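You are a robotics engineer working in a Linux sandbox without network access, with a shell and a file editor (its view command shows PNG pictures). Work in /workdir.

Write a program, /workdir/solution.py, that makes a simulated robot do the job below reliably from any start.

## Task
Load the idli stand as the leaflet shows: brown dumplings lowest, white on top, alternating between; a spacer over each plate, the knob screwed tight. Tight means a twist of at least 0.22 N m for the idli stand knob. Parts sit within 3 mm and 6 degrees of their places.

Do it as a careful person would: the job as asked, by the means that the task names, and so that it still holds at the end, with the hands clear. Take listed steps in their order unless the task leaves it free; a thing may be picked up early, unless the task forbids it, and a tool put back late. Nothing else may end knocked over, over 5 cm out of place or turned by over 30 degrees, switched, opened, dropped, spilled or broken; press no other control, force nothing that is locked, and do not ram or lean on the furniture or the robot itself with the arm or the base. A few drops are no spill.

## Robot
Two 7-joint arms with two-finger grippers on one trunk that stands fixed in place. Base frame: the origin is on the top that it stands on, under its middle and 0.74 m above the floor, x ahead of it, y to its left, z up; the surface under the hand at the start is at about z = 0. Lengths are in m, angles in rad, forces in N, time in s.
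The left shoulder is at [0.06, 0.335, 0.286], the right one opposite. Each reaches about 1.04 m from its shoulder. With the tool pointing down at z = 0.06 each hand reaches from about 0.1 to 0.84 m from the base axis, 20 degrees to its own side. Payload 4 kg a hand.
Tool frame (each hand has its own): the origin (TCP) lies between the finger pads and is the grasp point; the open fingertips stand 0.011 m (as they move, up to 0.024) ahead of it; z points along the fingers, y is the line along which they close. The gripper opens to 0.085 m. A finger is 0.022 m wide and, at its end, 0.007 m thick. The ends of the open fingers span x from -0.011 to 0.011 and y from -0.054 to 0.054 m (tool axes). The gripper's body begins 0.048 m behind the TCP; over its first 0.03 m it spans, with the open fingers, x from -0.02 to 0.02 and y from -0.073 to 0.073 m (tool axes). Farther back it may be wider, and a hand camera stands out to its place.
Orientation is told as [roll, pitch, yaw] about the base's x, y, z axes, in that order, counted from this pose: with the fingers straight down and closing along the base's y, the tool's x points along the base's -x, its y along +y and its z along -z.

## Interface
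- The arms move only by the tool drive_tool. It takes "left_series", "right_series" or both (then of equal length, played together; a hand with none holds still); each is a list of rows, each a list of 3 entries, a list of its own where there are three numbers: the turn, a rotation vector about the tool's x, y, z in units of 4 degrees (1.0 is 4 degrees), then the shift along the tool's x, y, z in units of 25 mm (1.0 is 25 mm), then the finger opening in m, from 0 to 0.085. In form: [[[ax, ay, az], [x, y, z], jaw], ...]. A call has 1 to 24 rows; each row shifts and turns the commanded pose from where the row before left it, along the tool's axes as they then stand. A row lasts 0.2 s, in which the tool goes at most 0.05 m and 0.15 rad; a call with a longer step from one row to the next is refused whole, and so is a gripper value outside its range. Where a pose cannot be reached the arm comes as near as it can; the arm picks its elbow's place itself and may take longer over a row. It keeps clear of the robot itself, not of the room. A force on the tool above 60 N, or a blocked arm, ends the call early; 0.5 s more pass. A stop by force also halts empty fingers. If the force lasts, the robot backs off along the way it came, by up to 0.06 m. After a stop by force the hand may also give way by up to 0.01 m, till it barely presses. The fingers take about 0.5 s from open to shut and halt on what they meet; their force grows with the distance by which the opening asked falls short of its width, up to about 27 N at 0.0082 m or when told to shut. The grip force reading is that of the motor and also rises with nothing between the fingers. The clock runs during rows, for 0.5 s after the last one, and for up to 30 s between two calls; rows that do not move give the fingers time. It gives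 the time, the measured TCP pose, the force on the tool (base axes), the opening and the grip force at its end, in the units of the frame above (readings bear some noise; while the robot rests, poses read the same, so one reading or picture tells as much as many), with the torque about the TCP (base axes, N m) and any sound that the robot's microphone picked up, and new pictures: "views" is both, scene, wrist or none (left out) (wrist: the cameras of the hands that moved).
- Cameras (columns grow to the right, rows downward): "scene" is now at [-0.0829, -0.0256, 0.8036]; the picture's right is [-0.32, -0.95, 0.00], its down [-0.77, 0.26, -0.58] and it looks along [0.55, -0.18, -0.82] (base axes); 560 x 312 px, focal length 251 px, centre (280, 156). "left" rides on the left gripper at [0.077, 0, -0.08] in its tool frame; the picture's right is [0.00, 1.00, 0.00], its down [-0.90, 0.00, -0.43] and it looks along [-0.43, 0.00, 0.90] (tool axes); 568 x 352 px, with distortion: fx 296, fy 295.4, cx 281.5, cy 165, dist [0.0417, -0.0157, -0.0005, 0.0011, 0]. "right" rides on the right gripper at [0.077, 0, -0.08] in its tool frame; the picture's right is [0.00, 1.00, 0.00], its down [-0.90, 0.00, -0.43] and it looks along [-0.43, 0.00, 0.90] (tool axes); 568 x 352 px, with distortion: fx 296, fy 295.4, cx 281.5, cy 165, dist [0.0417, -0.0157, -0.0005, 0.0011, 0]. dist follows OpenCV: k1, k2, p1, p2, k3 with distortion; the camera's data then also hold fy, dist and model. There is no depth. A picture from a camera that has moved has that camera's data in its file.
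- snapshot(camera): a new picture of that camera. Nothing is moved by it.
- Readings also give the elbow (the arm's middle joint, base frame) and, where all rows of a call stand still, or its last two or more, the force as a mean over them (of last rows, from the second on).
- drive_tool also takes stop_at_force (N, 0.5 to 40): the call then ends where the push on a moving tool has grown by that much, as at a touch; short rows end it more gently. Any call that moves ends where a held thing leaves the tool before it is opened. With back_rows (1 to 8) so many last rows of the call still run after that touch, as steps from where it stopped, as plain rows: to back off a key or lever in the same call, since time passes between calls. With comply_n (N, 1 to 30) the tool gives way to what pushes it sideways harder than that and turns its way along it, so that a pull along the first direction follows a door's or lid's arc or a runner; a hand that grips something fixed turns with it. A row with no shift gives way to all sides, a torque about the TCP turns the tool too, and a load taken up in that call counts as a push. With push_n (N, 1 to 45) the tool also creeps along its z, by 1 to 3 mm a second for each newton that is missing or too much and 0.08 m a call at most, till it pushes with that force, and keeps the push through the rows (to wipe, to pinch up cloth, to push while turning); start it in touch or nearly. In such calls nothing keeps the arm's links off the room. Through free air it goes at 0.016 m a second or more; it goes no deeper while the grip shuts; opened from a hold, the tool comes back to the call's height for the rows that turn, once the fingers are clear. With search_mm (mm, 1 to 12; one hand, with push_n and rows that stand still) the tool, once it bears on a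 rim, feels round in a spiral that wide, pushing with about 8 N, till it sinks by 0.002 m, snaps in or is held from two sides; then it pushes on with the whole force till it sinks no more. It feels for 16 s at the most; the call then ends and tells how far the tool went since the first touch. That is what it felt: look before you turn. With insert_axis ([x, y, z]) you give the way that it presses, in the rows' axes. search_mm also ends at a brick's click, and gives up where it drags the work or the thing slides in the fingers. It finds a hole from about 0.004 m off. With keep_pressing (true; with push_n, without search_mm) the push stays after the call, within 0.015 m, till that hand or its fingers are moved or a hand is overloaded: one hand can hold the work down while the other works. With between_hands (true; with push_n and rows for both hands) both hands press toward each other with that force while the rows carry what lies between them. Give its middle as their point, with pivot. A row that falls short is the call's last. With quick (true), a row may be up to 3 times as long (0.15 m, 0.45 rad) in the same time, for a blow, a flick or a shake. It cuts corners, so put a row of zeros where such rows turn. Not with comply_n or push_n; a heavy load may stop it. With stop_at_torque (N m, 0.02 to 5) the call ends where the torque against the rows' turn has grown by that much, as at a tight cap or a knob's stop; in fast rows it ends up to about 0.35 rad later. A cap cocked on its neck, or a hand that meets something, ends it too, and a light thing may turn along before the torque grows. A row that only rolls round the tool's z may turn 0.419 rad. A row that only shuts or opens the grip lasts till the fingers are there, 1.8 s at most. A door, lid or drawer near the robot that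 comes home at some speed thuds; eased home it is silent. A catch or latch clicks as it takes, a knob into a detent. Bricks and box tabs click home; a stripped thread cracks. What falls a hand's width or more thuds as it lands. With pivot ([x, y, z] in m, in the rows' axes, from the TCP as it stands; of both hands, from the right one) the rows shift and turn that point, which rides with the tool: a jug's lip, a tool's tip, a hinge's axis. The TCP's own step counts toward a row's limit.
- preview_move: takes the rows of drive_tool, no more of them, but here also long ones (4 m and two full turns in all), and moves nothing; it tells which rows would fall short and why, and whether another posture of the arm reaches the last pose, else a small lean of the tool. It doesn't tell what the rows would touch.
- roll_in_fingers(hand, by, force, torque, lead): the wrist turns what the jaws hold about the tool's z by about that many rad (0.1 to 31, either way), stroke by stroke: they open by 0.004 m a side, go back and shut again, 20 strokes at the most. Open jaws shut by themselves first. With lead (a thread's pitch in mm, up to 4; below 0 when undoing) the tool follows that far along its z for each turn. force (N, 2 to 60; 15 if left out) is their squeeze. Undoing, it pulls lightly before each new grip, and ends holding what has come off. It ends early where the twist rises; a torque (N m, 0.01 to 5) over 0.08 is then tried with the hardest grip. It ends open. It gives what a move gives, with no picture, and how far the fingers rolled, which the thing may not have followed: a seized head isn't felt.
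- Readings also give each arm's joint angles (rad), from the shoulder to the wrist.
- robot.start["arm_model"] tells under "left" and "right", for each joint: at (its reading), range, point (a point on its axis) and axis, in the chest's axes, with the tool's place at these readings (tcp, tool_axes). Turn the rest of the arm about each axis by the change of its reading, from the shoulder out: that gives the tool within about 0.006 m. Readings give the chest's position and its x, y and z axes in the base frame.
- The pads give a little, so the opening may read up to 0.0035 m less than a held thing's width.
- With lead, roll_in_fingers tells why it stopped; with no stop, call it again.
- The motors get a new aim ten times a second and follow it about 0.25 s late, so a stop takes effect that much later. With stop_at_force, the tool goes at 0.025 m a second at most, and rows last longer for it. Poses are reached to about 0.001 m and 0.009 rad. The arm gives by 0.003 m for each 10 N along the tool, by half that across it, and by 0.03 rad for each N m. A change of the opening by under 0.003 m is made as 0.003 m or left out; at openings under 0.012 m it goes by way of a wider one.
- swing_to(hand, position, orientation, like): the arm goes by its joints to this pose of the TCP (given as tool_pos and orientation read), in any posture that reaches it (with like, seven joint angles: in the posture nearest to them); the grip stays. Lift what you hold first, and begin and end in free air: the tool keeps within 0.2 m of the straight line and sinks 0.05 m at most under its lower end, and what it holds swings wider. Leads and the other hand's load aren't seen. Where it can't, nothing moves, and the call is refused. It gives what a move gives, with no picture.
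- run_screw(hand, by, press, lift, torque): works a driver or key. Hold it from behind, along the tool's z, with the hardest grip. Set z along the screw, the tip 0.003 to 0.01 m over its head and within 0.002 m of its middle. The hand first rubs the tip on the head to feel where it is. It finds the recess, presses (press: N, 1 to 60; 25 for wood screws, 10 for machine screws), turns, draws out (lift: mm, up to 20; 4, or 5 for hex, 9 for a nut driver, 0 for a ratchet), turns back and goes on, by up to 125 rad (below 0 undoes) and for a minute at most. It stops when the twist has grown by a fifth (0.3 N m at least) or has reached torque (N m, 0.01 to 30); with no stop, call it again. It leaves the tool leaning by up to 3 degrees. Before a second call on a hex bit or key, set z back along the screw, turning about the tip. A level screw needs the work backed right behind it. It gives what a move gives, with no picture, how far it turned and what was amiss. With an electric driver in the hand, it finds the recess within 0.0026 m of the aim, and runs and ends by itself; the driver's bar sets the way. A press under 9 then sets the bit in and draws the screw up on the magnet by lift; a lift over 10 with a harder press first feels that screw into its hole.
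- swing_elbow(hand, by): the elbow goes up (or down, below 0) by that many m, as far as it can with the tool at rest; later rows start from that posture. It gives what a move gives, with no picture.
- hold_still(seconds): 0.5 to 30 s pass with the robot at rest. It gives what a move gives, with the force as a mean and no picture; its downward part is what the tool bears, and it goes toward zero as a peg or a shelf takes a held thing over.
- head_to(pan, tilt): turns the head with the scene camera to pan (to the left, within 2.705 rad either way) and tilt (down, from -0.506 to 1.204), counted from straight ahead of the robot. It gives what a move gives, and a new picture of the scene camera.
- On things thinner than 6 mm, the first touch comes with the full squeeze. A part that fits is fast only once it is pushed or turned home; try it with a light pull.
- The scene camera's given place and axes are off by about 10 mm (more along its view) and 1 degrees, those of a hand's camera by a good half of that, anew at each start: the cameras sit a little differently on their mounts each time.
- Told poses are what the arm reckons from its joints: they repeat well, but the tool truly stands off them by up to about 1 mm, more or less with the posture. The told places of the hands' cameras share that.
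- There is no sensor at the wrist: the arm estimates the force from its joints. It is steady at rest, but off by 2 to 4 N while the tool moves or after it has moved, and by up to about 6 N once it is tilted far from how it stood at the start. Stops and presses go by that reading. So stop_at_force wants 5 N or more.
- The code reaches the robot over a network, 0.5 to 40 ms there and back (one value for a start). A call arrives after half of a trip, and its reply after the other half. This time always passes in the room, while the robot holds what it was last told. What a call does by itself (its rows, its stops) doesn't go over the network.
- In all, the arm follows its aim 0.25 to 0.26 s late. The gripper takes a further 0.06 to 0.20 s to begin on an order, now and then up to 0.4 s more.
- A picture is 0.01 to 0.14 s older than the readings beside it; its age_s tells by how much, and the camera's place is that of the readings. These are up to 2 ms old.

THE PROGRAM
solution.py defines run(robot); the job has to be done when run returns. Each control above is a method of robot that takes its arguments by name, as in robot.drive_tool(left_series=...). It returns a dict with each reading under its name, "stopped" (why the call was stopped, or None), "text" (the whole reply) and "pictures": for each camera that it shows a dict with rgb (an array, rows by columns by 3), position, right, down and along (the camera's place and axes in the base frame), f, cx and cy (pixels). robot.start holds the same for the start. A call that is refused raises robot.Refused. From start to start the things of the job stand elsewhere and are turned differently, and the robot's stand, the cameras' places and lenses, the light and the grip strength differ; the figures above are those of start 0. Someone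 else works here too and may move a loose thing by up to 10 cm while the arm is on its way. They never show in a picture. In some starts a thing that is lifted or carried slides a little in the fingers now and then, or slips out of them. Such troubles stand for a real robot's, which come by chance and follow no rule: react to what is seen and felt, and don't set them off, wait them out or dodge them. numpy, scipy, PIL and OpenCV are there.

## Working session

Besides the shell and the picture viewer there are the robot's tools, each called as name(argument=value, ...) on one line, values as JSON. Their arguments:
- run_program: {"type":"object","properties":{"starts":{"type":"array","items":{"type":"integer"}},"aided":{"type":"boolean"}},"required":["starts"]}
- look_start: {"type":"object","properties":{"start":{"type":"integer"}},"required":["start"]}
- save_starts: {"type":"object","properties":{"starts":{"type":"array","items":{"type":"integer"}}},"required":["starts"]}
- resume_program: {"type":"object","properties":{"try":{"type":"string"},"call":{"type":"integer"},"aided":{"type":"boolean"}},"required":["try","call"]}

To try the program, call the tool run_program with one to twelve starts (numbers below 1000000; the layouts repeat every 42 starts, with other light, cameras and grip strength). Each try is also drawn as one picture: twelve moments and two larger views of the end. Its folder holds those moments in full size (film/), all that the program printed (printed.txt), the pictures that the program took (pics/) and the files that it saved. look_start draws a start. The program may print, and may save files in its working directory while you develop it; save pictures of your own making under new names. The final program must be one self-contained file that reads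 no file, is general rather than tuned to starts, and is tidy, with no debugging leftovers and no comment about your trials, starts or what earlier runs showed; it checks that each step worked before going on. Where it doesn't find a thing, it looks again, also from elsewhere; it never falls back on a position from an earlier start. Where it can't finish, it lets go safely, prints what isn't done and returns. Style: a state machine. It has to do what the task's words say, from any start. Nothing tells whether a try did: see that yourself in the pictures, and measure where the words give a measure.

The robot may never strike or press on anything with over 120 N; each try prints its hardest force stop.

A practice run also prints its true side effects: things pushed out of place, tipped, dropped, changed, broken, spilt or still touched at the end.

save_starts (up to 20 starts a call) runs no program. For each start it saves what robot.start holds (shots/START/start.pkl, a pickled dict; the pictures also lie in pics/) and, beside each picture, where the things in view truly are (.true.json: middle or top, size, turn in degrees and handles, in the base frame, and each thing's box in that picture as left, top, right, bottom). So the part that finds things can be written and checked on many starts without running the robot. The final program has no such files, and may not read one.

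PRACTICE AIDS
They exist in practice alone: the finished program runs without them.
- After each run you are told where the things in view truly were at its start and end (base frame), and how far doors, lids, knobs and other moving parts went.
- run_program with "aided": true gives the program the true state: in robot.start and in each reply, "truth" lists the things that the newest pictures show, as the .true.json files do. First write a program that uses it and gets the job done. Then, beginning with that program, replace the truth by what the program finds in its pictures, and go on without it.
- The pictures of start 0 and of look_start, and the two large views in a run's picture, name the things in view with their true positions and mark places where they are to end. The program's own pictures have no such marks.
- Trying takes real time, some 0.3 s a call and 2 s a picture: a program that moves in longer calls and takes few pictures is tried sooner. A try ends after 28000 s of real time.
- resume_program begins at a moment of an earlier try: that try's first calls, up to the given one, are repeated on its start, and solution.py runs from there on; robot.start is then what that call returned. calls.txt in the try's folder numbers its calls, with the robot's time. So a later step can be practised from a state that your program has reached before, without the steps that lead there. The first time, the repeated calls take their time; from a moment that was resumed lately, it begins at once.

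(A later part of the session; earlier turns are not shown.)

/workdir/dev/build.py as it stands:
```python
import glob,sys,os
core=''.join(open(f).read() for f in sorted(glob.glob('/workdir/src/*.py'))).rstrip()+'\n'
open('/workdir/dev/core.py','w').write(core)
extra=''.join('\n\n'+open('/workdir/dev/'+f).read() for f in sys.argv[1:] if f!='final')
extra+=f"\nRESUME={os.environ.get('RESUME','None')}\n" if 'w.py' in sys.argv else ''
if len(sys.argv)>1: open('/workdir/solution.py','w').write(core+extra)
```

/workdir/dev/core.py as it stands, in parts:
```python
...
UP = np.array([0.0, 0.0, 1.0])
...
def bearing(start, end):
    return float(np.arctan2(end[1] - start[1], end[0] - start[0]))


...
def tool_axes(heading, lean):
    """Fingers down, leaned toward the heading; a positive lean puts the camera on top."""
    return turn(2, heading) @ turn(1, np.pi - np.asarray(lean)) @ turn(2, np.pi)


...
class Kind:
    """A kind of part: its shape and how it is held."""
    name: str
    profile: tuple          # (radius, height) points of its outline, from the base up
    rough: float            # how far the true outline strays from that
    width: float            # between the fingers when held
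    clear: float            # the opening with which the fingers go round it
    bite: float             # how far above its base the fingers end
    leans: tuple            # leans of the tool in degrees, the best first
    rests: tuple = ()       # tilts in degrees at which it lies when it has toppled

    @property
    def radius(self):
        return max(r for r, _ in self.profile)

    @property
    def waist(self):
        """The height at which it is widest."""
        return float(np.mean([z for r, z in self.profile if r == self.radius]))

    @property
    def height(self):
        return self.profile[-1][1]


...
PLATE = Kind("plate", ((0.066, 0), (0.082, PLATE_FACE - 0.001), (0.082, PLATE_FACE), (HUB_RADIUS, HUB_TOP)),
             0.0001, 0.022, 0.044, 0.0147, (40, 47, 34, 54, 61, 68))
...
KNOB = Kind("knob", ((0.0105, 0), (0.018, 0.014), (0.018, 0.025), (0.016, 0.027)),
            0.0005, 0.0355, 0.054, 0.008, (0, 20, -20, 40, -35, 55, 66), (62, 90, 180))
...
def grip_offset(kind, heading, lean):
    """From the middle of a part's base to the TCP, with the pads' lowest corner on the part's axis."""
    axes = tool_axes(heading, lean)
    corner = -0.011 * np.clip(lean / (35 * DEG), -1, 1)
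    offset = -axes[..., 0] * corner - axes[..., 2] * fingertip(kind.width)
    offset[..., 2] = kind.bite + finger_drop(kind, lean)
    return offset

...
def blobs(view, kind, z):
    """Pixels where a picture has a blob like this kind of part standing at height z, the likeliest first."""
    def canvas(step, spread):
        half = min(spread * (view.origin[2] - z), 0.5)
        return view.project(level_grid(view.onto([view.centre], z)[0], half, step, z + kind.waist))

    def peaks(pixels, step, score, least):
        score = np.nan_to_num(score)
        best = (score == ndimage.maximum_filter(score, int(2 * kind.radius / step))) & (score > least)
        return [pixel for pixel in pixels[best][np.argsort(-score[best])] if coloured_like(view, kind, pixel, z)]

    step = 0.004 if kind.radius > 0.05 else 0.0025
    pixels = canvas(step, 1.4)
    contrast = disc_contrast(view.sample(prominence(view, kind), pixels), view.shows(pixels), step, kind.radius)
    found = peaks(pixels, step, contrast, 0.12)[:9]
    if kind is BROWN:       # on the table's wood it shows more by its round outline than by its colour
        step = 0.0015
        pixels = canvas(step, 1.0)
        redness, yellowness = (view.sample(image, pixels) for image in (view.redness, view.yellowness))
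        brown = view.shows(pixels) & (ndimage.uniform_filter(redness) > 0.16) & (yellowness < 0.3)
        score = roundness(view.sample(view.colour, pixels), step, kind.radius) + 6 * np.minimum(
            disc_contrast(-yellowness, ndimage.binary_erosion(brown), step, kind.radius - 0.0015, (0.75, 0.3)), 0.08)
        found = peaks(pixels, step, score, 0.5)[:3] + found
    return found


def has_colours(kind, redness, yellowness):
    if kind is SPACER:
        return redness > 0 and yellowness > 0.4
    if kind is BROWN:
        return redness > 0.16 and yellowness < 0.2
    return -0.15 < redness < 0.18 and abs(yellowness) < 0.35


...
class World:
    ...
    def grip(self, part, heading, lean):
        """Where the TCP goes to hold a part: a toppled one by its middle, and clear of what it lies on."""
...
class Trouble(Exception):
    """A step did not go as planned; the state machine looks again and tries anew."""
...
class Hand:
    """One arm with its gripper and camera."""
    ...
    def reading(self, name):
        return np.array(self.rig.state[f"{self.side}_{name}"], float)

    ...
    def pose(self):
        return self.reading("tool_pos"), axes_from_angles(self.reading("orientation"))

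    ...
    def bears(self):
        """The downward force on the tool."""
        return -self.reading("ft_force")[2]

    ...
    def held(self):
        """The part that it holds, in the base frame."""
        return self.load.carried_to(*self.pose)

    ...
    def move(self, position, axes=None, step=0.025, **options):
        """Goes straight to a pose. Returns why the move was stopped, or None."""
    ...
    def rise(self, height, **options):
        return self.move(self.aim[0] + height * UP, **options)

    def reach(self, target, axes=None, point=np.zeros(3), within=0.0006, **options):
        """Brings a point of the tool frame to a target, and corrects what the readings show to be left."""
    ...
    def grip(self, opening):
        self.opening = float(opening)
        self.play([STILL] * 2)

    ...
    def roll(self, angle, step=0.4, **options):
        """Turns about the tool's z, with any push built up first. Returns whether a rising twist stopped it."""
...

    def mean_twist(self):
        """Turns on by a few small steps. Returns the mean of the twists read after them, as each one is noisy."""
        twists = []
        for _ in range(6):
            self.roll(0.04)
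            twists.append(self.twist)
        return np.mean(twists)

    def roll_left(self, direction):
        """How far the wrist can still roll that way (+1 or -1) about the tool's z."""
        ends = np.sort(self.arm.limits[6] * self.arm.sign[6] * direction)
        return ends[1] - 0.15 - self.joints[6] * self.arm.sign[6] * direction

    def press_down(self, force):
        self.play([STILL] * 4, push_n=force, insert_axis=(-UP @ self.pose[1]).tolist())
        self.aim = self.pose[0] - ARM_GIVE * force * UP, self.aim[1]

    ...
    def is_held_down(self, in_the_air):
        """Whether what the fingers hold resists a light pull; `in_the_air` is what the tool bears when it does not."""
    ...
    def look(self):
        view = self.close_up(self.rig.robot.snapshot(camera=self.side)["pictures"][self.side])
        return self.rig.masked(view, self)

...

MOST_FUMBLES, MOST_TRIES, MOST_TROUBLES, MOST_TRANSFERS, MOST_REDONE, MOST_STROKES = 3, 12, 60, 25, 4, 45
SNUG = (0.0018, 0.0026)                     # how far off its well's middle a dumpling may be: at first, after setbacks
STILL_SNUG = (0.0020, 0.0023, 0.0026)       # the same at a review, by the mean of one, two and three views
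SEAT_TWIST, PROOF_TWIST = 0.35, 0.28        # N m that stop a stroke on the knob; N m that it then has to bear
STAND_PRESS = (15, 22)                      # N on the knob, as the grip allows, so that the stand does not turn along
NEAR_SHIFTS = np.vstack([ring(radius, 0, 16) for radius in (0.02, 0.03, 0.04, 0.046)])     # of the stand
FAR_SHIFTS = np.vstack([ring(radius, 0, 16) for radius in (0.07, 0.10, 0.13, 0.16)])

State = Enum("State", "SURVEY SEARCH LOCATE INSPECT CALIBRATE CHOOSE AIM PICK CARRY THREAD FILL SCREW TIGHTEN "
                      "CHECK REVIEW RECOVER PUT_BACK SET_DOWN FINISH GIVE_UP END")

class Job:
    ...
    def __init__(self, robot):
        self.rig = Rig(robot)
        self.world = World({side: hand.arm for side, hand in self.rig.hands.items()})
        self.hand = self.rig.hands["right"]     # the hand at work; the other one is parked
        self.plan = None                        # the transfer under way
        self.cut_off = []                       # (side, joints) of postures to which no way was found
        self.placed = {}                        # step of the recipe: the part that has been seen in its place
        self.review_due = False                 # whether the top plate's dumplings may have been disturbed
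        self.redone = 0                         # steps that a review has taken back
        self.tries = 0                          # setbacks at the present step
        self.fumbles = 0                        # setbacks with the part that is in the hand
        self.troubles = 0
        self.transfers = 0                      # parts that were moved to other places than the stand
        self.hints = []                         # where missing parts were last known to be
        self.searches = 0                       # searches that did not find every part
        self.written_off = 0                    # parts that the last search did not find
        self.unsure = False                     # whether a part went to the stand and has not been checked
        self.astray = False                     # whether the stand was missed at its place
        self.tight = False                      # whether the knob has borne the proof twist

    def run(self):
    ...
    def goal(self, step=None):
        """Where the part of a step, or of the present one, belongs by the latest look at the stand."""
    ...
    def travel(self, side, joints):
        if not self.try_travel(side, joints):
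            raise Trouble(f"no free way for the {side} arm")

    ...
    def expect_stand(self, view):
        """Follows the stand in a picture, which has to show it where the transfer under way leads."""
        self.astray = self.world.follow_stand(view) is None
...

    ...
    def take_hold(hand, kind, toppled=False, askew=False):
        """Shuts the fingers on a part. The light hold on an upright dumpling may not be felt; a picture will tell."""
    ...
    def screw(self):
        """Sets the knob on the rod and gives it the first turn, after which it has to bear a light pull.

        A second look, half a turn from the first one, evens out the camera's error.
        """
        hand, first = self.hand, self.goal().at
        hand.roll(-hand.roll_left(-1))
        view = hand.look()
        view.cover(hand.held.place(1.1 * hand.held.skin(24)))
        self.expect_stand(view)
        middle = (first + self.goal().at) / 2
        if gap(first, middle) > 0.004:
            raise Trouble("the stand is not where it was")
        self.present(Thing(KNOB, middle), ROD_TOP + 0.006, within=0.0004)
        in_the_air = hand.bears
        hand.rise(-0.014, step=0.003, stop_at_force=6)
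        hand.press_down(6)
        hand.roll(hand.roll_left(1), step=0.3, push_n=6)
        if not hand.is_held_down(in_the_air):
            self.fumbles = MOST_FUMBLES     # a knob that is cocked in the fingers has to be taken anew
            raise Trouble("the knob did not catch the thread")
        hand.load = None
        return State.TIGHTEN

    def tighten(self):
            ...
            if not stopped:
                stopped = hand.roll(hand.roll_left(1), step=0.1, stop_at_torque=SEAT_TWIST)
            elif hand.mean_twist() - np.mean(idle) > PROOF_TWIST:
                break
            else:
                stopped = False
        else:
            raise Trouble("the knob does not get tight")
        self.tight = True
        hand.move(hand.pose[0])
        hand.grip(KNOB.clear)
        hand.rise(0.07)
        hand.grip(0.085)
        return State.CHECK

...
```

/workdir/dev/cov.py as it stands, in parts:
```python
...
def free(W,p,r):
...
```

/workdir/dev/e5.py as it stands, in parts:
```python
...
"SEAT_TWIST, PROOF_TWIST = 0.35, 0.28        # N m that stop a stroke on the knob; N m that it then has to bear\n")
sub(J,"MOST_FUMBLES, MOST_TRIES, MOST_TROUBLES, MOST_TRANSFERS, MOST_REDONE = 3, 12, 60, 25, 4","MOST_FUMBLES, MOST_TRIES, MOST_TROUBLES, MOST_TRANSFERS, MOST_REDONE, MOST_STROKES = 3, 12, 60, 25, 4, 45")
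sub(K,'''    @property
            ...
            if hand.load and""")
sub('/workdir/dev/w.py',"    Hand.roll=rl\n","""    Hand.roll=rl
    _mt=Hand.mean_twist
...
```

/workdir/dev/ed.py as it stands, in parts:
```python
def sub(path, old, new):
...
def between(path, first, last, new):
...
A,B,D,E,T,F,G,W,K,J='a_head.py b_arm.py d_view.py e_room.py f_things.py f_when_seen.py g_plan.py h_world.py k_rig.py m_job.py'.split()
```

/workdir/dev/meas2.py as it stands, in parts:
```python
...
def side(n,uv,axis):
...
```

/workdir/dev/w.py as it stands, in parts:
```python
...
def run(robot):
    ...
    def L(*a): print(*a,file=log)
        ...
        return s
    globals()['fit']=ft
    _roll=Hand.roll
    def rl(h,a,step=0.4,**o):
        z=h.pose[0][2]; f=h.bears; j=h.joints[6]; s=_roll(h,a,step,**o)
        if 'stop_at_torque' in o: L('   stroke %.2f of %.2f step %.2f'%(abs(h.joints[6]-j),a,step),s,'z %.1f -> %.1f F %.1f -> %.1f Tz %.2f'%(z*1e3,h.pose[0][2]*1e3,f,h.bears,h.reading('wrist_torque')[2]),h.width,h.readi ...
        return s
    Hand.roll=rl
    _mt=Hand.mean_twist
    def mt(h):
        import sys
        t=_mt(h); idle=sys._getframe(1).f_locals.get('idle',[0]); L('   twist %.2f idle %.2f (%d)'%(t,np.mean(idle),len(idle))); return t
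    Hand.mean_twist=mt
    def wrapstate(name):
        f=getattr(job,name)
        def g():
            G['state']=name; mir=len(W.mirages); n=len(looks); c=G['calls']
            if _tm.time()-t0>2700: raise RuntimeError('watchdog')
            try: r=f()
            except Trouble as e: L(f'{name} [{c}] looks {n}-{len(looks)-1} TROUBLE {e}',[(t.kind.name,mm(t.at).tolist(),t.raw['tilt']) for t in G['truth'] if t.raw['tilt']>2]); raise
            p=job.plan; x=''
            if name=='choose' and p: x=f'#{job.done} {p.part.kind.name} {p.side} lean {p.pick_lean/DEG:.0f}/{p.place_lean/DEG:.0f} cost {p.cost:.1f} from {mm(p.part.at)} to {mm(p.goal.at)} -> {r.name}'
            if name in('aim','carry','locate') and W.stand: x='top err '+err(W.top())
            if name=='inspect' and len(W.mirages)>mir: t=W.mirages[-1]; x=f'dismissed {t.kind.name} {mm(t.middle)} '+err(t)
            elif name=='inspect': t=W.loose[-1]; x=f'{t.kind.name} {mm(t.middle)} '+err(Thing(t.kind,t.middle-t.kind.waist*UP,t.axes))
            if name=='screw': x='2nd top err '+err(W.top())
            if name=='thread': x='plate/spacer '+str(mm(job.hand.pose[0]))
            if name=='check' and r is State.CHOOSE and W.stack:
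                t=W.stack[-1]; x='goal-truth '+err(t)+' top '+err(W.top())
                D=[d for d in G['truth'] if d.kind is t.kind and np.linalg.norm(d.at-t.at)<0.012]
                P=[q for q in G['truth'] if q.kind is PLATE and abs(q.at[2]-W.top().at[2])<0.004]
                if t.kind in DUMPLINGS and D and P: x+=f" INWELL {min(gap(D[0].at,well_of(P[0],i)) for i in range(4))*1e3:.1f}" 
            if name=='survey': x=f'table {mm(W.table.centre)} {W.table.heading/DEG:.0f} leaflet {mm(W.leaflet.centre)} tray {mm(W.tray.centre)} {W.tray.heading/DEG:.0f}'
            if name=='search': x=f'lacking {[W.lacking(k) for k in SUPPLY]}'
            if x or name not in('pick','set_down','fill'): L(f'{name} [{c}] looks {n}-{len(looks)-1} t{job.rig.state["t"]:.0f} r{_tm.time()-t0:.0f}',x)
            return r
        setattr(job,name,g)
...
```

```bash
cd /workdir; cat runs/077*/log.txt | cut -c1-330 | grep -v hold
```

```text
survey [0] looks 0-1 t29 r24 table [301. 188.   0.] 270 leaflet [633.5 158.    0. ] tray [356.  -91.7   0. ] 88
  > start hand -64.7 knob [] plate [-31.0] rel [] F 10 z 191.4 tang -0.4 max 1.8
  idle -0.09 [-0.19, 0.01] [0.63, 1.1, -1.38, 1.16, 1.07, 1.6, 2.37]
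  > stroke 5.3 Tz -0.09 hand -65.8 knob [] plate [-33.0] rel [] F -5 z 187.7 tang -0.1 max 2.2
  idle -0.03 [-0.07, 0.01] [0.68, 0.95, -1.07, 1.17, 0.81, 1.44, 1.9]
  > stroke 10.1 Tz -0.14 hand -72.8 knob [] plate [-33.0] rel [] F -8 z 187.5 tang -0.1 max 1.7
  idle -0.20 [-0.15, -0.24] [0.66, 0.99, -1.16, 1.17, 0.88, 1.48, 1.84]
  > stroke 14.8 Tz -0.17 hand -71.0 knob [] plate [-33.0] rel [] F -7 z 188.4 tang -0.1 max 1.7
  idle -0.16 [-0.09, -0.23] [0.64, 1.02, -1.24, 1.18, 0.95, 1.51, 1.82]
  > stroke 19.5 Tz -0.22 hand -68.4 knob [] plate [-33.0] rel [] F -9 z 187.4 tang -0.2 max 1.7
  idle -0.25 [-0.24, -0.26] [0.65, 1.0, -1.18, 1.17, 0.9, 1.49, 1.75]
  > stroke 24.2 Tz -0.23 hand -70.0 knob [] plate [-33.0] rel [] F -9 z 187.8 tang -0.2 max 1.7
  idle -0.26 [-0.2, -0.31] [0.67, 0.96, -1.09, 1.16, 0.82, 1.45, 1.81]
  > stroke 27.0 Tz -0.14 hand 36.2 knob [] plate [-33.0] rel [] F -9 z 188.0 tang -0.2 max 1.4
  idle -0.22 [-0.26, -0.3, -0.19, -0.26, -0.17, -0.38, -0.28, -0.13, -0.11, -0.18, -0.16, -0.22] [0.69, 0.93, -1.02, 1.17, 0.77, 1.42, 2.07]
  coarse [-0.12, -0.17, -0.26, -0.31, -0.28, -0.19, -0.29, -0.2, -0.2, -0.25, -0.18, -0.24, -0.16, -0.21, -0.28, -0.2, -0.18, -0.17, -0.1, -0.24, -0.03, -0.18, -0.35, -0.26, -0.31, -0.19, -0.36, -0.25, -0.29, -0.32, -0.11, -0.35, -0.26, -0.27, -0.31, -0.21, -0.24, -0.08, -0.22, -0.18, 0.01, -0.18, -0.37, -0.18, -0.07, -0.21] [1.
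  > total 32.5 hand -105.4 knob [] plate [-33.0] rel [] F -6 z 187.4 tang -0.3 max 1.6
  idle -0.21 [-0.13, -0.1, -0.24, -0.2, -0.27, -0.34, -0.25, -0.29, -0.25, -0.1, -0.15, -0.25] [0.64, 1.01, -1.21, 1.17, 0.92, 1.5, 2.21]
  coarse [-0.27, -0.25, -0.27, -0.1, -0.27, -0.16, -0.25, -0.31, -0.27, -0.26, -0.19, -0.2, -0.16, -0.36, -0.06, -0.07, -0.11, -0.2, -0.17, -0.29, -0.29, -0.32, -0.39, -0.31, -0.25, -0.15, -0.36, -0.27, -0.28, -0.37, -0.15, -0.29, -0.25, -0.18, -0.15, -0.05, -0.24, -0.14, -0.05, 0.07, 0.14] [1.05, 0.72, -0.13, 1.2, 0.09, 1.22, -
  > total 37.4 hand -58.0 knob [] plate [-34.0] rel [] F -5 z 186.3 tang -0.3 max 1.4
  idle -0.32 [-0.31, -0.24, -0.27, -0.32, -0.41, -0.49, -0.56, -0.33, -0.27, -0.34, -0.29, -0.14, -0.24] [1.06, 0.73, -0.11, 1.18, 0.08, 1.24, -2.21]
  > gripped hand -59.6 knob [] plate [-34.0] rel [] F -9 z 189.0 tang -0.4 max 1.4
  P 8 excess 0.28 [-0.13, -0.1, -0.04, -0.04, -0.04, 0.0, -0.13, -0.13, -0.11, 0.01, -0.06, -0.04, 0.07, -0.01]
  > after hand -74.8 knob [] plate [-35.0] rel [] F -6 z 187.5 tang -0.6 max 1.8
  idle -0.29 [-0.33, -0.23, -0.19, -0.36, -0.37, -0.15, -0.34, -0.26, -0.21, -0.2, -0.35, -0.4, -0.38] [1.1, 0.72, -0.03, 1.19, 0.02, 1.24, -2.47]
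  > gripped hand -76.4 knob [] plate [-35.0] rel [] F -6 z 189.1 tang -0.7 max 1.8
  P 5 excess 0.36 [-0.14, -0.11, 0.06, 0.12, 0.19, -0.07, -0.03, 0.06, 0.11, 0.07, 0.07, -0.06, 0.1, 0.17]
  > after hand -91.7 knob [] plate [-38.0] rel [] F -2 z 188.3 tang -0.1 max 1.7
  idle -0.30 [-0.25, -0.42, -0.25, -0.26, -0.12, -0.22, -0.28, -0.38, -0.36, -0.33, -0.36, -0.35, -0.28] [1.14, 0.72, 0.05, 1.2, -0.04, 1.23, -2.72]
  > gripped hand -93.3 knob [] plate [-38.0] rel [] F -12 z 188.1 tang -0.3 max 1.7
  P 11 excess 0.26 [-0.03, -0.09, -0.08, 0.05, 0.1, 0.14, -0.07, -0.14, -0.06, -0.07, -0.12, -0.08, -0.06, -0.1]
  > after hand -108.5 knob [] plate [-39.0] rel [] F -6 z 186.1 tang -0.3 max 1.3
  idle -0.31 [-0.27, -0.23, -0.41, -0.38, -0.42, -0.34, -0.39, -0.21, -0.25, -0.27, -0.31, -0.2, -0.33] [1.2, 0.72, 0.15, 1.2, -0.1, 1.24, -2.97]
  > gripped hand -110.1 knob [] plate [-39.0] rel [] F -13 z 187.7 tang -0.2 max 1.3
  P 14 excess 0.27 [-0.13, -0.07, -0.07, -0.06, 0.0, 0.09, -0.05, -0.08, -0.12, -0.18, -0.06, -0.04, -0.01, 0.1]
  > after hand -125.5 knob [] plate [-39.0] rel [] F -10 z 184.4 tang -0.4 max 1.3
  idle -0.31 [-0.35, -0.25, -0.22, -0.25, -0.25, -0.36, -0.29, -0.44, -0.52, -0.38, -0.21, -0.24, -0.22] [1.45, 0.79, 0.68, 1.19, -0.47, 1.33, -3.02]
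  > gripped hand -126.5 knob [] plate [-39.0] rel [] F -3 z 188.9 tang -0.6 max 1.7
  P 2 excess 0.30 [-0.13, -0.34, 0.0, -0.08, -0.22, -0.15, -0.06, -0.1, 0.0, 0.11, 0.02, 0.16, 0.17, 0.02]
  > after hand -142.3 knob [] plate [-44.0] rel [] F -3 z 188.2 tang -0.3 max 1.5
  idle -0.27 [-0.17, -0.4, -0.32, -0.27, -0.21, -0.25, -0.38, -0.37, -0.27, -0.17, -0.19, -0.27, -0.23] [1.64, 0.97, 1.25, 1.22, -0.9, 1.53, -3.04]
  > gripped hand -143.1 knob [] plate [-44.0] rel [] F -8 z 188.5 tang -0.3 max 1.1
  P 8 excess 0.25 [-0.1, -0.09, 0.07, 0.01, -0.02, 0.07, -0.04, 0.02, 0.14, 0.02, -0.05, -0.19, -0.19, -0.06]
  > after hand -155.8 knob [] plate [-49.0] rel [] F -6 z 187.7 tang -0.1 max 1.7
  idle -0.25 [-0.33, -0.33, -0.24, -0.13, -0.25, -0.21, -0.21, -0.17, -0.28, -0.41, -0.31, -0.18, -0.18] [1.68, 1.32, 1.91, 1.27, -1.44, 1.95, -3.04]
  tiny excess 0.16 [-0.09, -0.07, -0.08, -0.08, -0.08, -0.01, -0.04, -0.04, -0.08, -0.2, -0.21, -0.18, 0.06, 0.01, -0.2, -0.23, -0.14, -0.08, -0.08, 0.02]
  > after hand -159.0 knob [] plate [-51.0] rel [] F -9 z 187.7 tang -0.3 max 1.2
```

```bash
cd /workdir/dev; cat > e6.py <<'EOF'
from ed import *
between(J,'        in_the_air = hand.bears\n        hand.rise(-0.014','        self.tight = True','''        in_the_air, stroke = hand.bears, hand.roll_left(1)
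        hand.rise(-0.014, step=0.003, stop_at_force=6)
        hand.press_down(6)
        hand.roll(stroke, step=0.3, push_n=6)
        if not hand.is_held_down(in_the_air):
            self.fumbles = MOST_FUMBLES     # a knob that is cocked in the fingers has to be taken anew
            raise Trouble("the knob did not catch the thread")
        hand.load, self.free_run = None, KNOB_RUN - stroke
        return State.RUN_DOWN

    def knob_grip(self):
        """Where the tool holds the knob on the rod."""
        return self.goal().at + 0.004 * UP + grip_offset(KNOB, 0.0, 0.0)

    def wind_back(self):
        """Lets go of the knob, and turns the hand back round it for another stroke."""
        hand = self.hand
        hand.move(hand.pose[0])
        hand.grip(KNOB.clear)
        hand.roll(-hand.roll_left(-1))
        hand.reach(self.knob_grip(), tool_axes(bearing((0, 0), hand.pose[1][:, 0]), 0.0), within=0.001)

    def run_down(self):
        """Gives the knob one long stroke, as long as it is sure to run free."""
        self.wind_back()
        self.take_hold(self.hand, KNOB)
        self.hand.press_down(5)
        stroke = min(self.hand.roll_left(1), self.free_run)
        self.free_run -= stroke
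        stopped = self.hand.roll(stroke, step=0.2, stop_at_torque=0.5)
        return State.TIGHTEN if stopped or self.free_run < 1 else State.RUN_DOWN

    def tighten(self):
        """Turns the knob on in short steps till it seats, then in shorter ones till its twist measures tight.

        Single readings are noisy and their zero drifts, so their means are set against one with open fingers.
        """
        if np.linalg.norm(self.hand.pose[0] - self.knob_grip()) > 0.02:
            self.travel(self.plan.side, self.plan.place_joints)
            self.expect_stand(self.hand.look())
            self.hand.reach(self.knob_grip() + 0.035 * UP)
        hand, twist = self.hand, 0.0
        for share in PRESS_SHARES * 10:
            self.wind_back()
            zero = np.mean([hand.twist_after(angle) for angle in (0.025, -0.025) * 5])
            self.take_hold(hand, KNOB)
            hand.press_down(share * float(hand.reading("grasp_force")))
            if twist < SEAT_TWIST:
                twists = [0.0] * 3
                while twist < SEAT_TWIST and hand.roll_left(1) > 0.2:
                    twists.append(hand.twist_after(0.1) - zero)
                    twist = np.mean(twists[-3:])
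            else:
                twist = np.mean([hand.twist_after(0.025) for _ in range(8)]) - zero
                if twist > TIGHT_TWIST:
                    break
        else:
            raise Trouble("the knob does not get tight")
''')
sub(J,"SEAT_TWIST, PROOF_TWIST = 0.35, 0.28        # N m that stop a stroke on the knob; N m that it then has to bear\n"
"STAND_PRESS = (15, 22)                      # N on the knob, as the grip allows, so that the stand does not turn along\n",
"KNOB_RUN = 35.5                             # rad that the knob turns, at the least, from the thread's start to its seat\n"
"SEAT_TWIST, TIGHT_TWIST = 0.13, 0.24        # N m at which the knob counts as seated, and as tight\n"
"PRESS_SHARES = (0.33, 0.4, 0.25, 0.5)       # of the grip force: the press on the knob keeps the stand from turning\n")
sub(J,"MOST_FUMBLES, MOST_TRIES, MOST_TROUBLES, MOST_TRANSFERS, MOST_REDONE, MOST_STROKES = 3, 12, 60, 25, 4, 45","MOST_FUMBLES, MOST_TRIES, MOST_TROUBLES, MOST_TRANSFERS, MOST_REDONE = 3, 12, 60, 25, 4")
sub(J,'THREAD FILL SCREW TIGHTEN "\n                      "CHECK','THREAD FILL SCREW RUN_DOWN "\n                      "TIGHTEN CHECK')
sub(J,"        self.tight = False                      # whether the knob has borne the proof twist\n","        self.free_run = 0.0                     # how far the knob is sure to turn before it seats\n        self.tight = False                      # whether the knob's twist has measured tight\n")
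between(K,'    @property\n    def twist(self):','    @property\n    def held(self):','')
between(K,'    def mean_twist(self):','    def roll_left(self, direction):','''    def twist_after(self, angle):
        """Turns a little about the tool's z, and reads the torque about the upright that the tool then bears."""
        self.roll(angle)
        return self.reading("wrist_torque")[2]

''')
between('/workdir/dev/w.py',"    _mt=Hand.mean_twist","    def wrapstate(name):","""    _ta=Hand.twist_after; TW=[]
    def flush():
        if TW:
            z=np.mean([t for a,t in TW[:10]]); r=[round(float(t-z),2) for a,t in TW[10:]]
            job.rig.robot.snapshot(camera=job.hand.side); T=G['truth']
            L('   twist zero %.2f step %s n %d mean %.2f'%(z,TW[-1][0],len(r),np.mean(r or [0])),r[-9:],'F %.0f z %.1f'%(job.hand.bears,job.hand.pose[0][2]*1e3),'plate',[t.raw['yaw'] for t in T if t.kind is PLATE and t.at[2]>0.1],'knob',[t.raw['yaw'] for t in T if t.kind is KNOB]); TW.clear()
    def ta(h,a): t=_ta(h,a); TW.append((a,t)); return t
    Hand.twist_after=ta
    _wb=job.wind_back
    def wb(): flush(); _wb()
    job.wind_back=wb
    _tg=job.tighten
    def tg():
        try: return _tg()
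        finally: flush()
    job.tighten=tg
""")
EOF
./py e6.py; ./py build.py w.py; awk 'length>120' core.py | head; cat o1.txt; cat > y5.py <<'EOF'
import pickle, numpy as np
res=pickle.load(open('y2.pkl','rb'))
for kind in('brown','white','space'):
  for where in('hand','low','plate'):
    per=[]
    for name,rows in res.items():
        for side in('left','right'):
            r=np.array([x[3:] for x in rows if x[0]==kind and x[1]==where and x[2]==side])
            if len(r)>=2: per.append((np.median(r[:,0]),np.median(r[:,1]),name[-3:]+side[0]))
    if not per: continue
    a=np.array([x[3:] for rows in res.values() for x in rows if x[0]==kind and x[1]==where]); m=np.array([p[:2] for p in per])
    print(kind,where,len(a),'red',np.percentile(a[:,0],[0,1,5,50,95,99,100]).round(2),'yel',np.percentile(a[:,1],[0,1,5,50,95,99,100]).round(2))
    print('    per cam red mean %.2f sd %.3f'%(m[:,0].mean(),m[:,0].std()),'lowest',[(round(p[0],2),p[2]) for p in sorted(per)[:5]],'highest',[(round(p[0],2),p[2]) for p in sorted(per)[-3:]],'yel %.2f sd %.3f'%(m[:,1].mean(),m[:,1].std()))
EOF
./py y5.py
```

```text
brown hand 111 red [0.16 0.17 0.21 0.27 0.33 0.35 0.36] yel [-0.12 -0.12 -0.11 -0.05  0.02  0.05  0.06]
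    per cam red mean 0.27 sd 0.035 lowest [(np.float64(0.16), '134r'), (np.float64(0.2), '113r'), (np.float64(0.21), '141r'), (np.float64(0.22), 't69r'), (np.float64(0.24), '105l')] highest [(np.float64(0.31), 't50l'), (np.float64(0.32), 't62r'), (np.float64(0.32), 't84r')] yel -0.04 sd 0.035
brown low 651 red [0.15 0.17 0.22 0.29 0.33 0.36 0.37] yel [-0.12 -0.11 -0.09 -0.04  0.02  0.04  0.1 ]
    per cam red mean 0.28 sd 0.034 lowest [(np.float64(0.17), '134r'), (np.float64(0.21), '113r'), (np.float64(0.22), '127l'), (np.float64(0.22), '126r'), (np.float64(0.23), '141r')] highest [(np.float64(0.34), '139l'), (np.float64(0.35), 't99r'), (np.float64(0.37), 't64r')] yel -0.04 sd 0.028
brown plate 447 red [0.16 0.17 0.21 0.29 0.33 0.36 0.37] yel [-0.13 -0.11 -0.1  -0.05 -0.    0.02  0.05]
    per cam red mean 0.29 sd 0.032 lowest [(np.float64(0.17), '134r'), (np.float64(0.21), '113r'), (np.float64(0.23), '126r'), (np.float64(0.23), 't92r'), (np.float64(0.23), '141r')] highest [(np.float64(0.34), 't99r'), (np.float64(0.35), '130l'), (np.float64(0.37), 't64r')] yel -0.06 sd 0.028
white hand 45 red [-0.07 -0.04 -0.01  0.04  0.08  0.09  0.1 ] yel [0.03 0.04 0.05 0.08 0.12 0.13 0.13]
    per cam red mean 0.03 sd 0.024 lowest [(np.float64(-0.02), '126r'), (np.float64(0.01), '105l'), (np.float64(0.02), 't58r'), (np.float64(0.03), 't96r'), (np.float64(0.03), 't70l')] highest [(np.float64(0.06), 't23r'), (np.float64(0.06), '131r'), (np.float64(0.06), '112r')] yel 0.09 sd 0.020
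white low 675 red [-0.08 -0.07 -0.02  0.04  0.09  0.12  0.29] yel [-0.03  0.04  0.05  0.1   0.16  0.19  0.26]
    per cam red mean 0.04 sd 0.033 lowest [(np.float64(-0.07), '134r'), (np.float64(-0.04), '143l'), (np.float64(-0.03), '113r'), (np.float64(-0.02), '127l'), (np.float64(-0.01), '141r')] highest [(np.float64(0.1), 't99r'), (np.float64(0.11), 't64r'), (np.float64(0.11), 't98l')] yel 0.10 sd 0.027
white plate 248 red [-0.06 -0.02 -0.01  0.04  0.08  0.09  0.12] yel [0.01 0.02 0.04 0.09 0.13 0.15 0.15]
    per cam red mean 0.04 sd 0.028 lowest [(np.float64(-0.06), '134r'), (np.float64(-0.02), '113r'), (np.float64(-0.02), '126r'), (np.float64(-0.01), '141r'), (np.float64(-0.01), 't92r')] highest [(np.float64(0.08), '130l'), (np.float64(0.08), 't62r'), (np.float64(0.09), '139r')] yel 0.09 sd 0.028
space hand 62 red [0.17 0.21 0.24 0.3  0.35 0.37 0.37] yel [0.74 0.76 0.8  0.9  1.08 1.1  1.11]
    per cam red mean 0.30 sd 0.030 lowest [(np.float64(0.25), '129r'), (np.float64(0.26), '113r'), (np.float64(0.27), 't14r'), (np.float64(0.28), 't66l'), (np.float64(0.28), '106r')] highest [(np.float64(0.32), 't93r'), (np.float64(0.34), 't46r'), (np.float64(0.36), 't99r')] yel 0.93 sd 0.082
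space low 445 red [0.01 0.03 0.07 0.32 0.64 0.7  0.76] yel [0.03 0.08 0.17 0.75 0.94 1.02 1.34]
    per cam red mean 0.34 sd 0.110 lowest [(np.float64(0.05), 't47r'), (np.float64(0.15), '137l'), (np.float64(0.15), '134r'), (np.float64(0.16), '108l'), (np.float64(0.16), '109l')] highest [(np.float64(0.54), 't84l'), (np.float64(0.55), '107r'), (np.float64(0.66), 't99r')] yel 0.73 sd 0.120
space plate 281 red [0.05 0.12 0.16 0.27 0.32 0.35 0.35] yel [0.11 0.22 0.48 0.69 0.9  1.   1.07]
    per cam red mean 0.26 sd 0.039 lowest [(np.float64(0.16), '134r'), (np.float64(0.17), '143l'), (np.float64(0.17), '103r'), (np.float64(0.19), 't97r'), (np.float64(0.19), '140l')] highest [(np.float64(0.34), 't64r'), (np.float64(0.34), '104l'), (np.float64(0.35), 't99r')] yel 0.68 sd 0.104
```

```bash
cd /workdir/dev; cat > e7.py <<'EOF'
from ed import *
sub(F,"return redness > 0.16 and yellowness < 0.2","return redness > 0.125 + 0.3 * yellowness and yellowness < 0.2")
sub(F,"(ndimage.uniform_filter(redness) > 0.16)","(ndimage.uniform_filter(redness) > 0.13)")
EOF
./py e7.py; grep -n "redness" ../src/*.py | grep -v "^../src/d_view" | cut -c1-170; RESUME="('076_start134',159,'RUN_DOWN','right','job.free_run=29.8; job.unsure=True; job.hand.opening=0.0')" ./py build.py w.py
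```

```text
../src/e_room.py:67:    return np.clip((-view.redness - 0.07) / 0.08, -1, 1)
../src/f_when_seen.py:94:        shade = view.light if guess.kind is WHITE else view.redness + 0.02 * view.colour[..., 1]
../src/f_when_seen.py:129:                        for name in ("light", "warmth", "redness", "yellowness")} for band in (inner, outer))
../src/f_when_seen.py:136:        return view.yellowness * (view.redness > -0.05)
../src/f_when_seen.py:142:        return 2 * (np.minimum(view.redness, 0.15) - view.yellowness)
../src/f_when_seen.py:186:        redness, yellowness = (view.sample(image, pixels) for image in (view.redness, view.yellowness))
../src/f_when_seen.py:187:        brown = view.shows(pixels) & (ndimage.uniform_filter(redness) > 0.13) & (yellowness < 0.3)
../src/f_when_seen.py:194:def has_colours(kind, redness, yellowness):
../src/f_when_seen.py:196:        return redness > 0 and yellowness > 0.4
../src/f_when_seen.py:198:        return redness > 0.125 + 0.3 * yellowness and yellowness < 0.2
../src/f_when_seen.py:199:    return -0.15 < redness < 0.18 and abs(yellowness) < 0.35
../src/f_when_seen.py:205:    return has_colours(kind, *(np.median(view.sample(image, patch)) for image in (view.redness, view.yellowness)))
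../src/f_when_seen.py:219:            and has_colours(kind, sighting.inside["redness"], sighting.inside["yellowness"]))
../src/f_when_seen.py:233:        sighting.thing.kind, sighting.inside["redness"], sighting.inside["yellowness"])
../src/f_when_seen.py:244:            and has_colours(goal.kind, sighting.inside["redness"], sighting.inside["yellowness"]))
```

resume_program(try="076_start134", call=720, aided=true)

```text
start 134: the program ran to its end; ended at 1566 s after 225 calls; force stops 0; side effects: none; picture: runs/078_start134/film.png
truly, at the start (base frame, m): idli stand foot middle [0.308, 0.187, 0.081], turned 88.0 degrees; idli plate middle [0.214, 0.41, 0.013], turned -86.0 degrees; brass spacer middle [0.139, 0.208, 0.009], turned -124.0 degrees; ragi dumpling middle [0.288, 0.01, 0.021], turned -92.0 degrees; ragi dumpling middle [0.354, -0.06, 0.021], turned -55.0 degrees; ragi dumpling middle [0.419, -0.131, 0.021], turned -18.0 degrees; ragi dumpling middle [0.281, -0.194, 0.021], turned 19.0 degrees; idli plate middle [0.421, 0.38, 0.013], turned -73.0 degrees; brass spacer middle [0.446, 0.107, 0.009], turned 88.0 degrees; ragi dumpling middle [0.424, 0.005, 0.021], turned 56.0 degrees; rice dumpling middle [0.286, -0.058, 0.021], turned 93.0 degrees; ragi dumpling middle [0.351, -0.128, 0.021], turned 130.0 degrees; rice dumpling middle [0.417, -0.199, 0.021], turned 167.0 degrees; idli plate middle [0.293, 0.678, 0.013], turned -156.0 degrees; brass spacer middle [-0.014, 0.09, 0.009], turned 22.0 degrees; rice dumpling middle [0.356, 0.008, 0.021], turned -156.0 degrees
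truly, at the end (base frame, m): idli stand foot middle [0.308, 0.188, 0.081], turned 84.0 degrees; idli plate middle [0.308, 0.188, 0.079], turned -81.0 degrees; ragi dumpling middle [0.335, 0.224, 0.084], turned -90.0 degrees; idli plate middle [0.308, 0.188, 0.035], turned -36.0 degrees; ragi dumpling middle [0.301, 0.233, 0.04], turned 162.0 degrees; rice dumpling middle [0.354, 0.194, 0.128], turned 161.0 degrees; idli plate middle [0.308, 0.188, 0.123], turned -36.0 degrees; rice dumpling middle [0.302, 0.232, 0.128], turned -163.0 degrees; rice dumpling middle [0.264, 0.18, 0.128], turned -116.0 degrees; rice dumpling middle [0.314, 0.142, 0.128], turned 48.0 degrees; idli stand knob middle [0.308, 0.188, 0.169], turned 122.0 degrees
The idli stand is loaded and its knob is tight.
tilted []
done 19 troubles 0 real 245
```

```bash
cd /workdir/dev; cat ../runs/078*/log.txt | cut -c1-220 | grep -v "hold\|rev "; ./py build.py w.py
```

```text
survey [0] looks 0-1 t29 r24 table [301. 188.   0.] 270 leaflet [633.5 158.    0. ] tray [356.  -91.7   0. ] 88
   stroke 4.80 of 5.28 step 0.20 False z 189.3 -> 188.5 F -4.6 -> -2.0 Tz -0.08 0.0354 20.7
run_down [0] looks 0--1 t1314 r18 
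   stroke 4.84 of 5.32 step 0.20 False z 190.0 -> 188.8 F -4.4 -> -4.6 Tz -0.30 0.0354 20.9
run_down [9] looks 0--1 t1332 r35 
   stroke 4.85 of 5.33 step 0.20 False z 189.5 -> 188.3 F -5.6 -> -3.3 Tz -0.14 0.0354 20.4
run_down [18] looks 0--1 t1351 r48 
   stroke 4.88 of 5.34 step 0.20 False z 189.0 -> 188.1 F -5.9 -> -3.9 Tz -0.08 0.0354 20.6
run_down [27] looks 0--1 t1370 r63 
   stroke 4.89 of 5.34 step 0.20 False z 189.2 -> 188.5 F -4.5 -> -4.1 Tz -0.21 0.0354 20.7
run_down [36] looks 0--1 t1388 r80 
   stroke 2.97 of 3.20 step 0.20 False z 189.2 -> 188.7 F -5.4 -> -3.7 Tz -0.17 0.0354 21.6
run_down [45] looks 0--1 t1404 r94 
   twist zero -0.23 step 0.1 n 59 mean -0.01 [-0.12, -0.05, -0.19, -0.06, -0.03, 0.03, 0.02, 0.03, -0.03] F -6 z 187.0 plate [-35.0] knob [-145.0]
   twist zero -0.28 step 0.1 n 14 mean 0.08 [-0.02, 0.1, 0.17, 0.04, 0.11, 0.02, 0.09, 0.28, 0.25] F -9 z 189.0 plate [-35.0] knob [135.0]
   twist zero -0.30 step 0.025 n 8 mean 0.19 [0.16, 0.19, 0.15, 0.2, 0.14, 0.21, 0.25, 0.24] F -5 z 189.2 plate [-36.0] knob [125.0]
   twist zero -0.34 step 0.025 n 8 mean 0.31 [0.41, 0.34, 0.11, 0.25, 0.28, 0.37, 0.39, 0.33] F 0 z 257.5 plate [-36.0] knob [122.0]
tighten [53] looks 0--1 t1545 r235 
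check [217] looks 0-0 t1545 r236 goal-truth [-0.3  0.3 -1.5] tilt0/0 top [-0.3  0.3 -0. ] yaw-0.4 tilt0/0
choose [218] looks 1-0 t1545 r236 
review [218] looks 1-2 t1560 r243 
choose [223] looks 3-2 t1560 r243 
finish [223] looks 3-2 t1566 r245 
```

```bash
cd /workdir/dev; cat > e8.py <<'EOF'
from ed import *
sub(J,"""            raise Trouble("the knob does not get tight")
        self.tight = True
""","""            raise Trouble("the knob does not get tight")
        hand.roll(0.1)      # for a margin
        self.tight = True
""")
EOF
./py e8.py; sed -n 232,258p ../runs/076_start143/log.txt | cut -c1-200; grep -n "inspect\|search\|TROUBLE" ../runs/076_start138/log.txt | cut -c1-170 | head -40;  grep -n "inspect\|search\|TROUBLE" ../runs/076_start141/log.txt | cut -c1-170 | head -40
```

```text
screw [734] looks 139-139 TROUBLE the knob did not catch the thread []
   load 140 True before n/a after n/a w 0.0359 43.2
recover [748] looks 140-140 t1284 r962 
put_back [750] looks 141-140 t1287 r963 
choose [757] looks 142-141 t1294 r967 #18 knob right lean 0/0 cost 0.9 from [286.3 108.6  -0. ] to [286.3 108.6   0. ] -> INSPECT
inspect [757] looks 142-144 t1310 r978 knob [285.  112.4   7.5] n/a
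choose [764] looks 145-144 t1310 r982 #18 knob right lean -42/66 cost 6.8 from [285.  112.4  27. ] to [185.  212.4   0. ] -> PICK
   part err n/a
   hold 0.0355 43.8
carry [774] looks 146-145 t1347 r997 top err [-0.7  0.3 -0. ] yaw0.3 tilt0/0
choose [782] looks 147-146 t1354 r1001 #18 knob right lean -42/66 cost 6.8 from [281.9 113.4  27. ] to [185.  212.4   0. ] -> INSPECT
inspect [782] looks 147-149 t1368 r1011 knob [194.4 208.8  18.5] n/a
choose [790] looks 150-149 t1368 r1013 #18 knob right lean 18/66 cost 1.4 from [211.1 204.3   9.3] to [194.4 308.8   0. ] -> PICK
   part err n/a
   hold 0.0355 43.4
carry [797] looks 151-150 t1387 r1021 top err [-0.7  0.3 -0. ] yaw0.3 tilt0/0
choose [804] looks 152-151 t1394 r1025 #18 knob right lean 18/66 cost 1.4 from [211.  204.3   9.3] to [194.4 308.8   0. ] -> INSPECT
inspect [804] looks 152-154 t1419 r1037 knob [202.1 302.6  19.5] n/a
choose [812] looks 155-154 t1419 r1038 #18 knob right lean 20/20 cost 1.5 from [202.1 302.6   0. ] to [279.7  70.9   0. ] -> PICK
   part err n/a
   hold 0.0355 43.4
   load 156 True before n/a after n/a w 0.0355 43.4
carry [821] looks 156-156 t1445 r1050 top err [-0.7  0.3 -0. ] yaw0.3 tilt0/0
     * 825 drive_tool stopped in row 9 (right hand): the force on the tool changed by as much as   [278.7  70.7  33.5] F [0.7, -0.3, 1.5] Tz 0.22 w 0.0355 42.9
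choose [829] looks 158-157 t1453 r1055 #18 knob right lean 0/0 cost 0.8 from [280.1  71.3   0. ] to [ 357.3 -160.7  154. ] -> PICK
   part err n/a
   hold 0.0355 43.8
2:search [11] looks 2-4 t38 r35 lacking [0, 0, 0, 0, 0]
14:pick [67] looks 17-17 TROUBLE the plate is not where it was []
17:search [72] looks 18-18 t183 r146 lacking [0, 0, 0, 0, 0]
23:pick [76] looks 20-20 TROUBLE the plate slipped []
27:search [88] looks 22-23 t218 r187 lacking [0, 0, 0, -2, -3]
29:inspect [93] looks 24-26 t239 r203 spacer [ 171.8 -215.3    9. ] [-0.2  0.7  0. ] tilt0/0
31:inspect [100] looks 27-29 t268 r229 brown dumpling [ 396.1 -417.4   16. ] [ 1.1  0.6 -0.5] tilt0/0
33:inspect [109] looks 30-32 t284 r247 dismissed brown dumpling [ 347.9 -373.3   12. ] [-47.1  44.7  -4.5] tilt0/0
35:inspect [116] looks 33-35 t303 r262 dismissed brown dumpling [43.1 60.4 12. ] [-222.9  523.4   -4.5] tilt0/0
37:inspect [124] looks 36-38 t338 r285 white dumpling [ 331.5 -440.3   16. ] [ 0.5 -0.3 -0.5] tilt0/0
39:inspect [134] looks 39-41 t360 r305 dismissed white dumpling [391.4 141.4  24. ] [ 60.4 581.4   7.5] tilt0/0
41:inspect [142] looks 42-44 t386 r322 dismissed white dumpling [ 321.5 -163.6   24. ] [ -9.5 276.4   7.5] tilt0/0
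43:inspect [150] looks 45-47 t405 r341 dismissed white dumpling [409.4 -41.4  24. ] [ 78.4 398.6   7.5] tilt0/0
56:inspect [184] looks 54-56 t472 r399 brown dumpling [ 354.1 -504.    16. ] [ 1.1  1.  -0.5] tilt0/0
58:inspect [193] looks 57-59 t488 r418 brown dumpling [ 375.9 -568.4   16. ] [ 0.9  0.6 -0.5] tilt0/0
60:inspect [200] looks 60-62 t513 r438 brown dumpling [ 440.  -546.4   16. ] [ 0.   0.6 -0.5] tilt0/0
62:inspect [207] looks 63-65 t542 r459 brown dumpling [ 267.3 -461.8   16. ] [ 1.3  1.2 -0.5] tilt0/0
64:inspect [216] looks 66-68 t562 r474 white dumpling [ 418.4 -481.9   16. ] [ 87.4 -41.9  -0.5] tilt0/0
66:inspect [223] looks 69-71 t594 r492 white dumpling [ 289.7 -526.8   16. ] [ 0.7  0.2 -0.5] tilt0/0
82:check [274] looks 78-78 TROUBLE brown dumpling of tier 1 has to be set right []
99:inspect [321] looks 87-89 t757 r633 brown dumpling [ 334.8 -655.2   16. ] [ 1.8 -0.2 -0.5] tilt0/0
101:inspect [328] looks 90-92 t775 r648 white dumpling [ 311.9 -590.8   16. ] [ 22.9 -63.8  -0.5] tilt0/0
103:inspect [337] looks 93-95 t803 r663 spacer [ 513.8 -332.8    9. ] [0.8 1.2 0. ] tilt0/0
112:pick [366] looks 100-100 TROUBLE the way down to the brown dumpling has to be planned anew []
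115:inspect [371] looks 101-103 t866 r718 white dumpling [ 463.1 -610.3   16. ] [ 1.1  0.7 -0.5] tilt0/0
117:inspect [378] looks 104-106 t882 r734 white dumpling [ 398.2 -632.5   16. ] [-63.8 -21.5  -0.5] tilt0/0
119:inspect [387] looks 107-109 t902 r748 dismissed white dumpling [ 477.4 -566.8   16. ] [15.4 44.2 -0.5] tilt0/0
186:inspect [583] looks 139-141 t1174 r941 white dumpling [ 355.  -240.6   80. ] [77.  53.4 -0.5] tilt0/0
233:carry [696] looks 161-161 TROUBLE the stand is not where it was []
2:search [12] looks 2-4 t51 r47 lacking [0, -1, 0, 0, 0]
7:search [44] looks 13-14 t134 r118 lacking [0, -1, 0, 0, 0]
25:search [88] looks 23-24 t206 r184 lacking [0, 0, 0, 0, 0]
35:search [112] looks 28-28 t241 r214 lacking [0, 0, 0, 0, 0]
63:check [212] looks 44-47 TROUBLE brown dumpling of tier 1 is not seen in its place []
66:search [222] looks 48-48 t412 r360 lacking [0, 0, 0, -1, 0]
68:inspect [224] looks 49-51 t444 r382 dismissed brown dumpling [540.8 268.3  12. ] [163.8  98.3 -24.5] tilt0/0
70:inspect [231] looks 52-54 t467 r399 dismissed brown dumpling [381.  357.2  12. ] [  4.  187.2 -24.5] tilt0/0
72:search [238] looks 55-55 t476 r415 lacking [0, 0, 0, -4, 0]
74:inspect [241] looks 56-58 t495 r429 dismissed brown dumpling [477.1 236.5  12. ] [100.1  66.5 -24.5] tilt0/0
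76:inspect [248] looks 59-61 t527 r450 dismissed brown dumpling [524.8 404.4  12. ] [147.8 234.4 -24.5] tilt0/0
78:inspect [259] looks 62-64 t552 r465 dismissed brown dumpling [445.3 239.9  12. ] [ 68.3  69.9 -24.5] tilt0/0
80:inspect [265] looks 65-67 t571 r480 dismissed brown dumpling [397.9 269.9  12. ] [ 20.9  99.9 -24.5] tilt0/0
82:inspect [272] looks 68-70 t603 r503 dismissed brown dumpling [447.  418.5  12. ] [ 70.  248.5 -24.5] tilt0/0
84:search [282] looks 71-72 t613 r514 lacking [0, 0, 0, 0, 0]
86:inspect [286] looks 73-75 t634 r531 dismissed brown dumpling [379.9 306.5  12. ] [  2.9 136.5 -24.5] tilt0/0
88:search [293] looks 76-76 t645 r538 lacking [0, 0, 0, 0, 0]
90:inspect [296] looks 77-79 t666 r552 dismissed brown dumpling [517.4 247.7  12. ] [140.4  77.7 -24.5] tilt0/0
92:search [303] looks 80-80 t672 r564 lacking [0, 0, 0, 0, 0]
94:inspect [305] looks 81-83 t704 r585 dismissed brown dumpling [378.3   5.5  12. ] [ 52.3 -88.5 -24.5] tilt0/0
96:search [315] looks 84-84 t708 r588 lacking [0, 0, 0, 0, 0]
98:inspect [317] looks 85-87 t731 r603 brown dumpling [ 385.7 -186.4   16. ] [-0.3 -1.4 -0.5] tilt0/0
```

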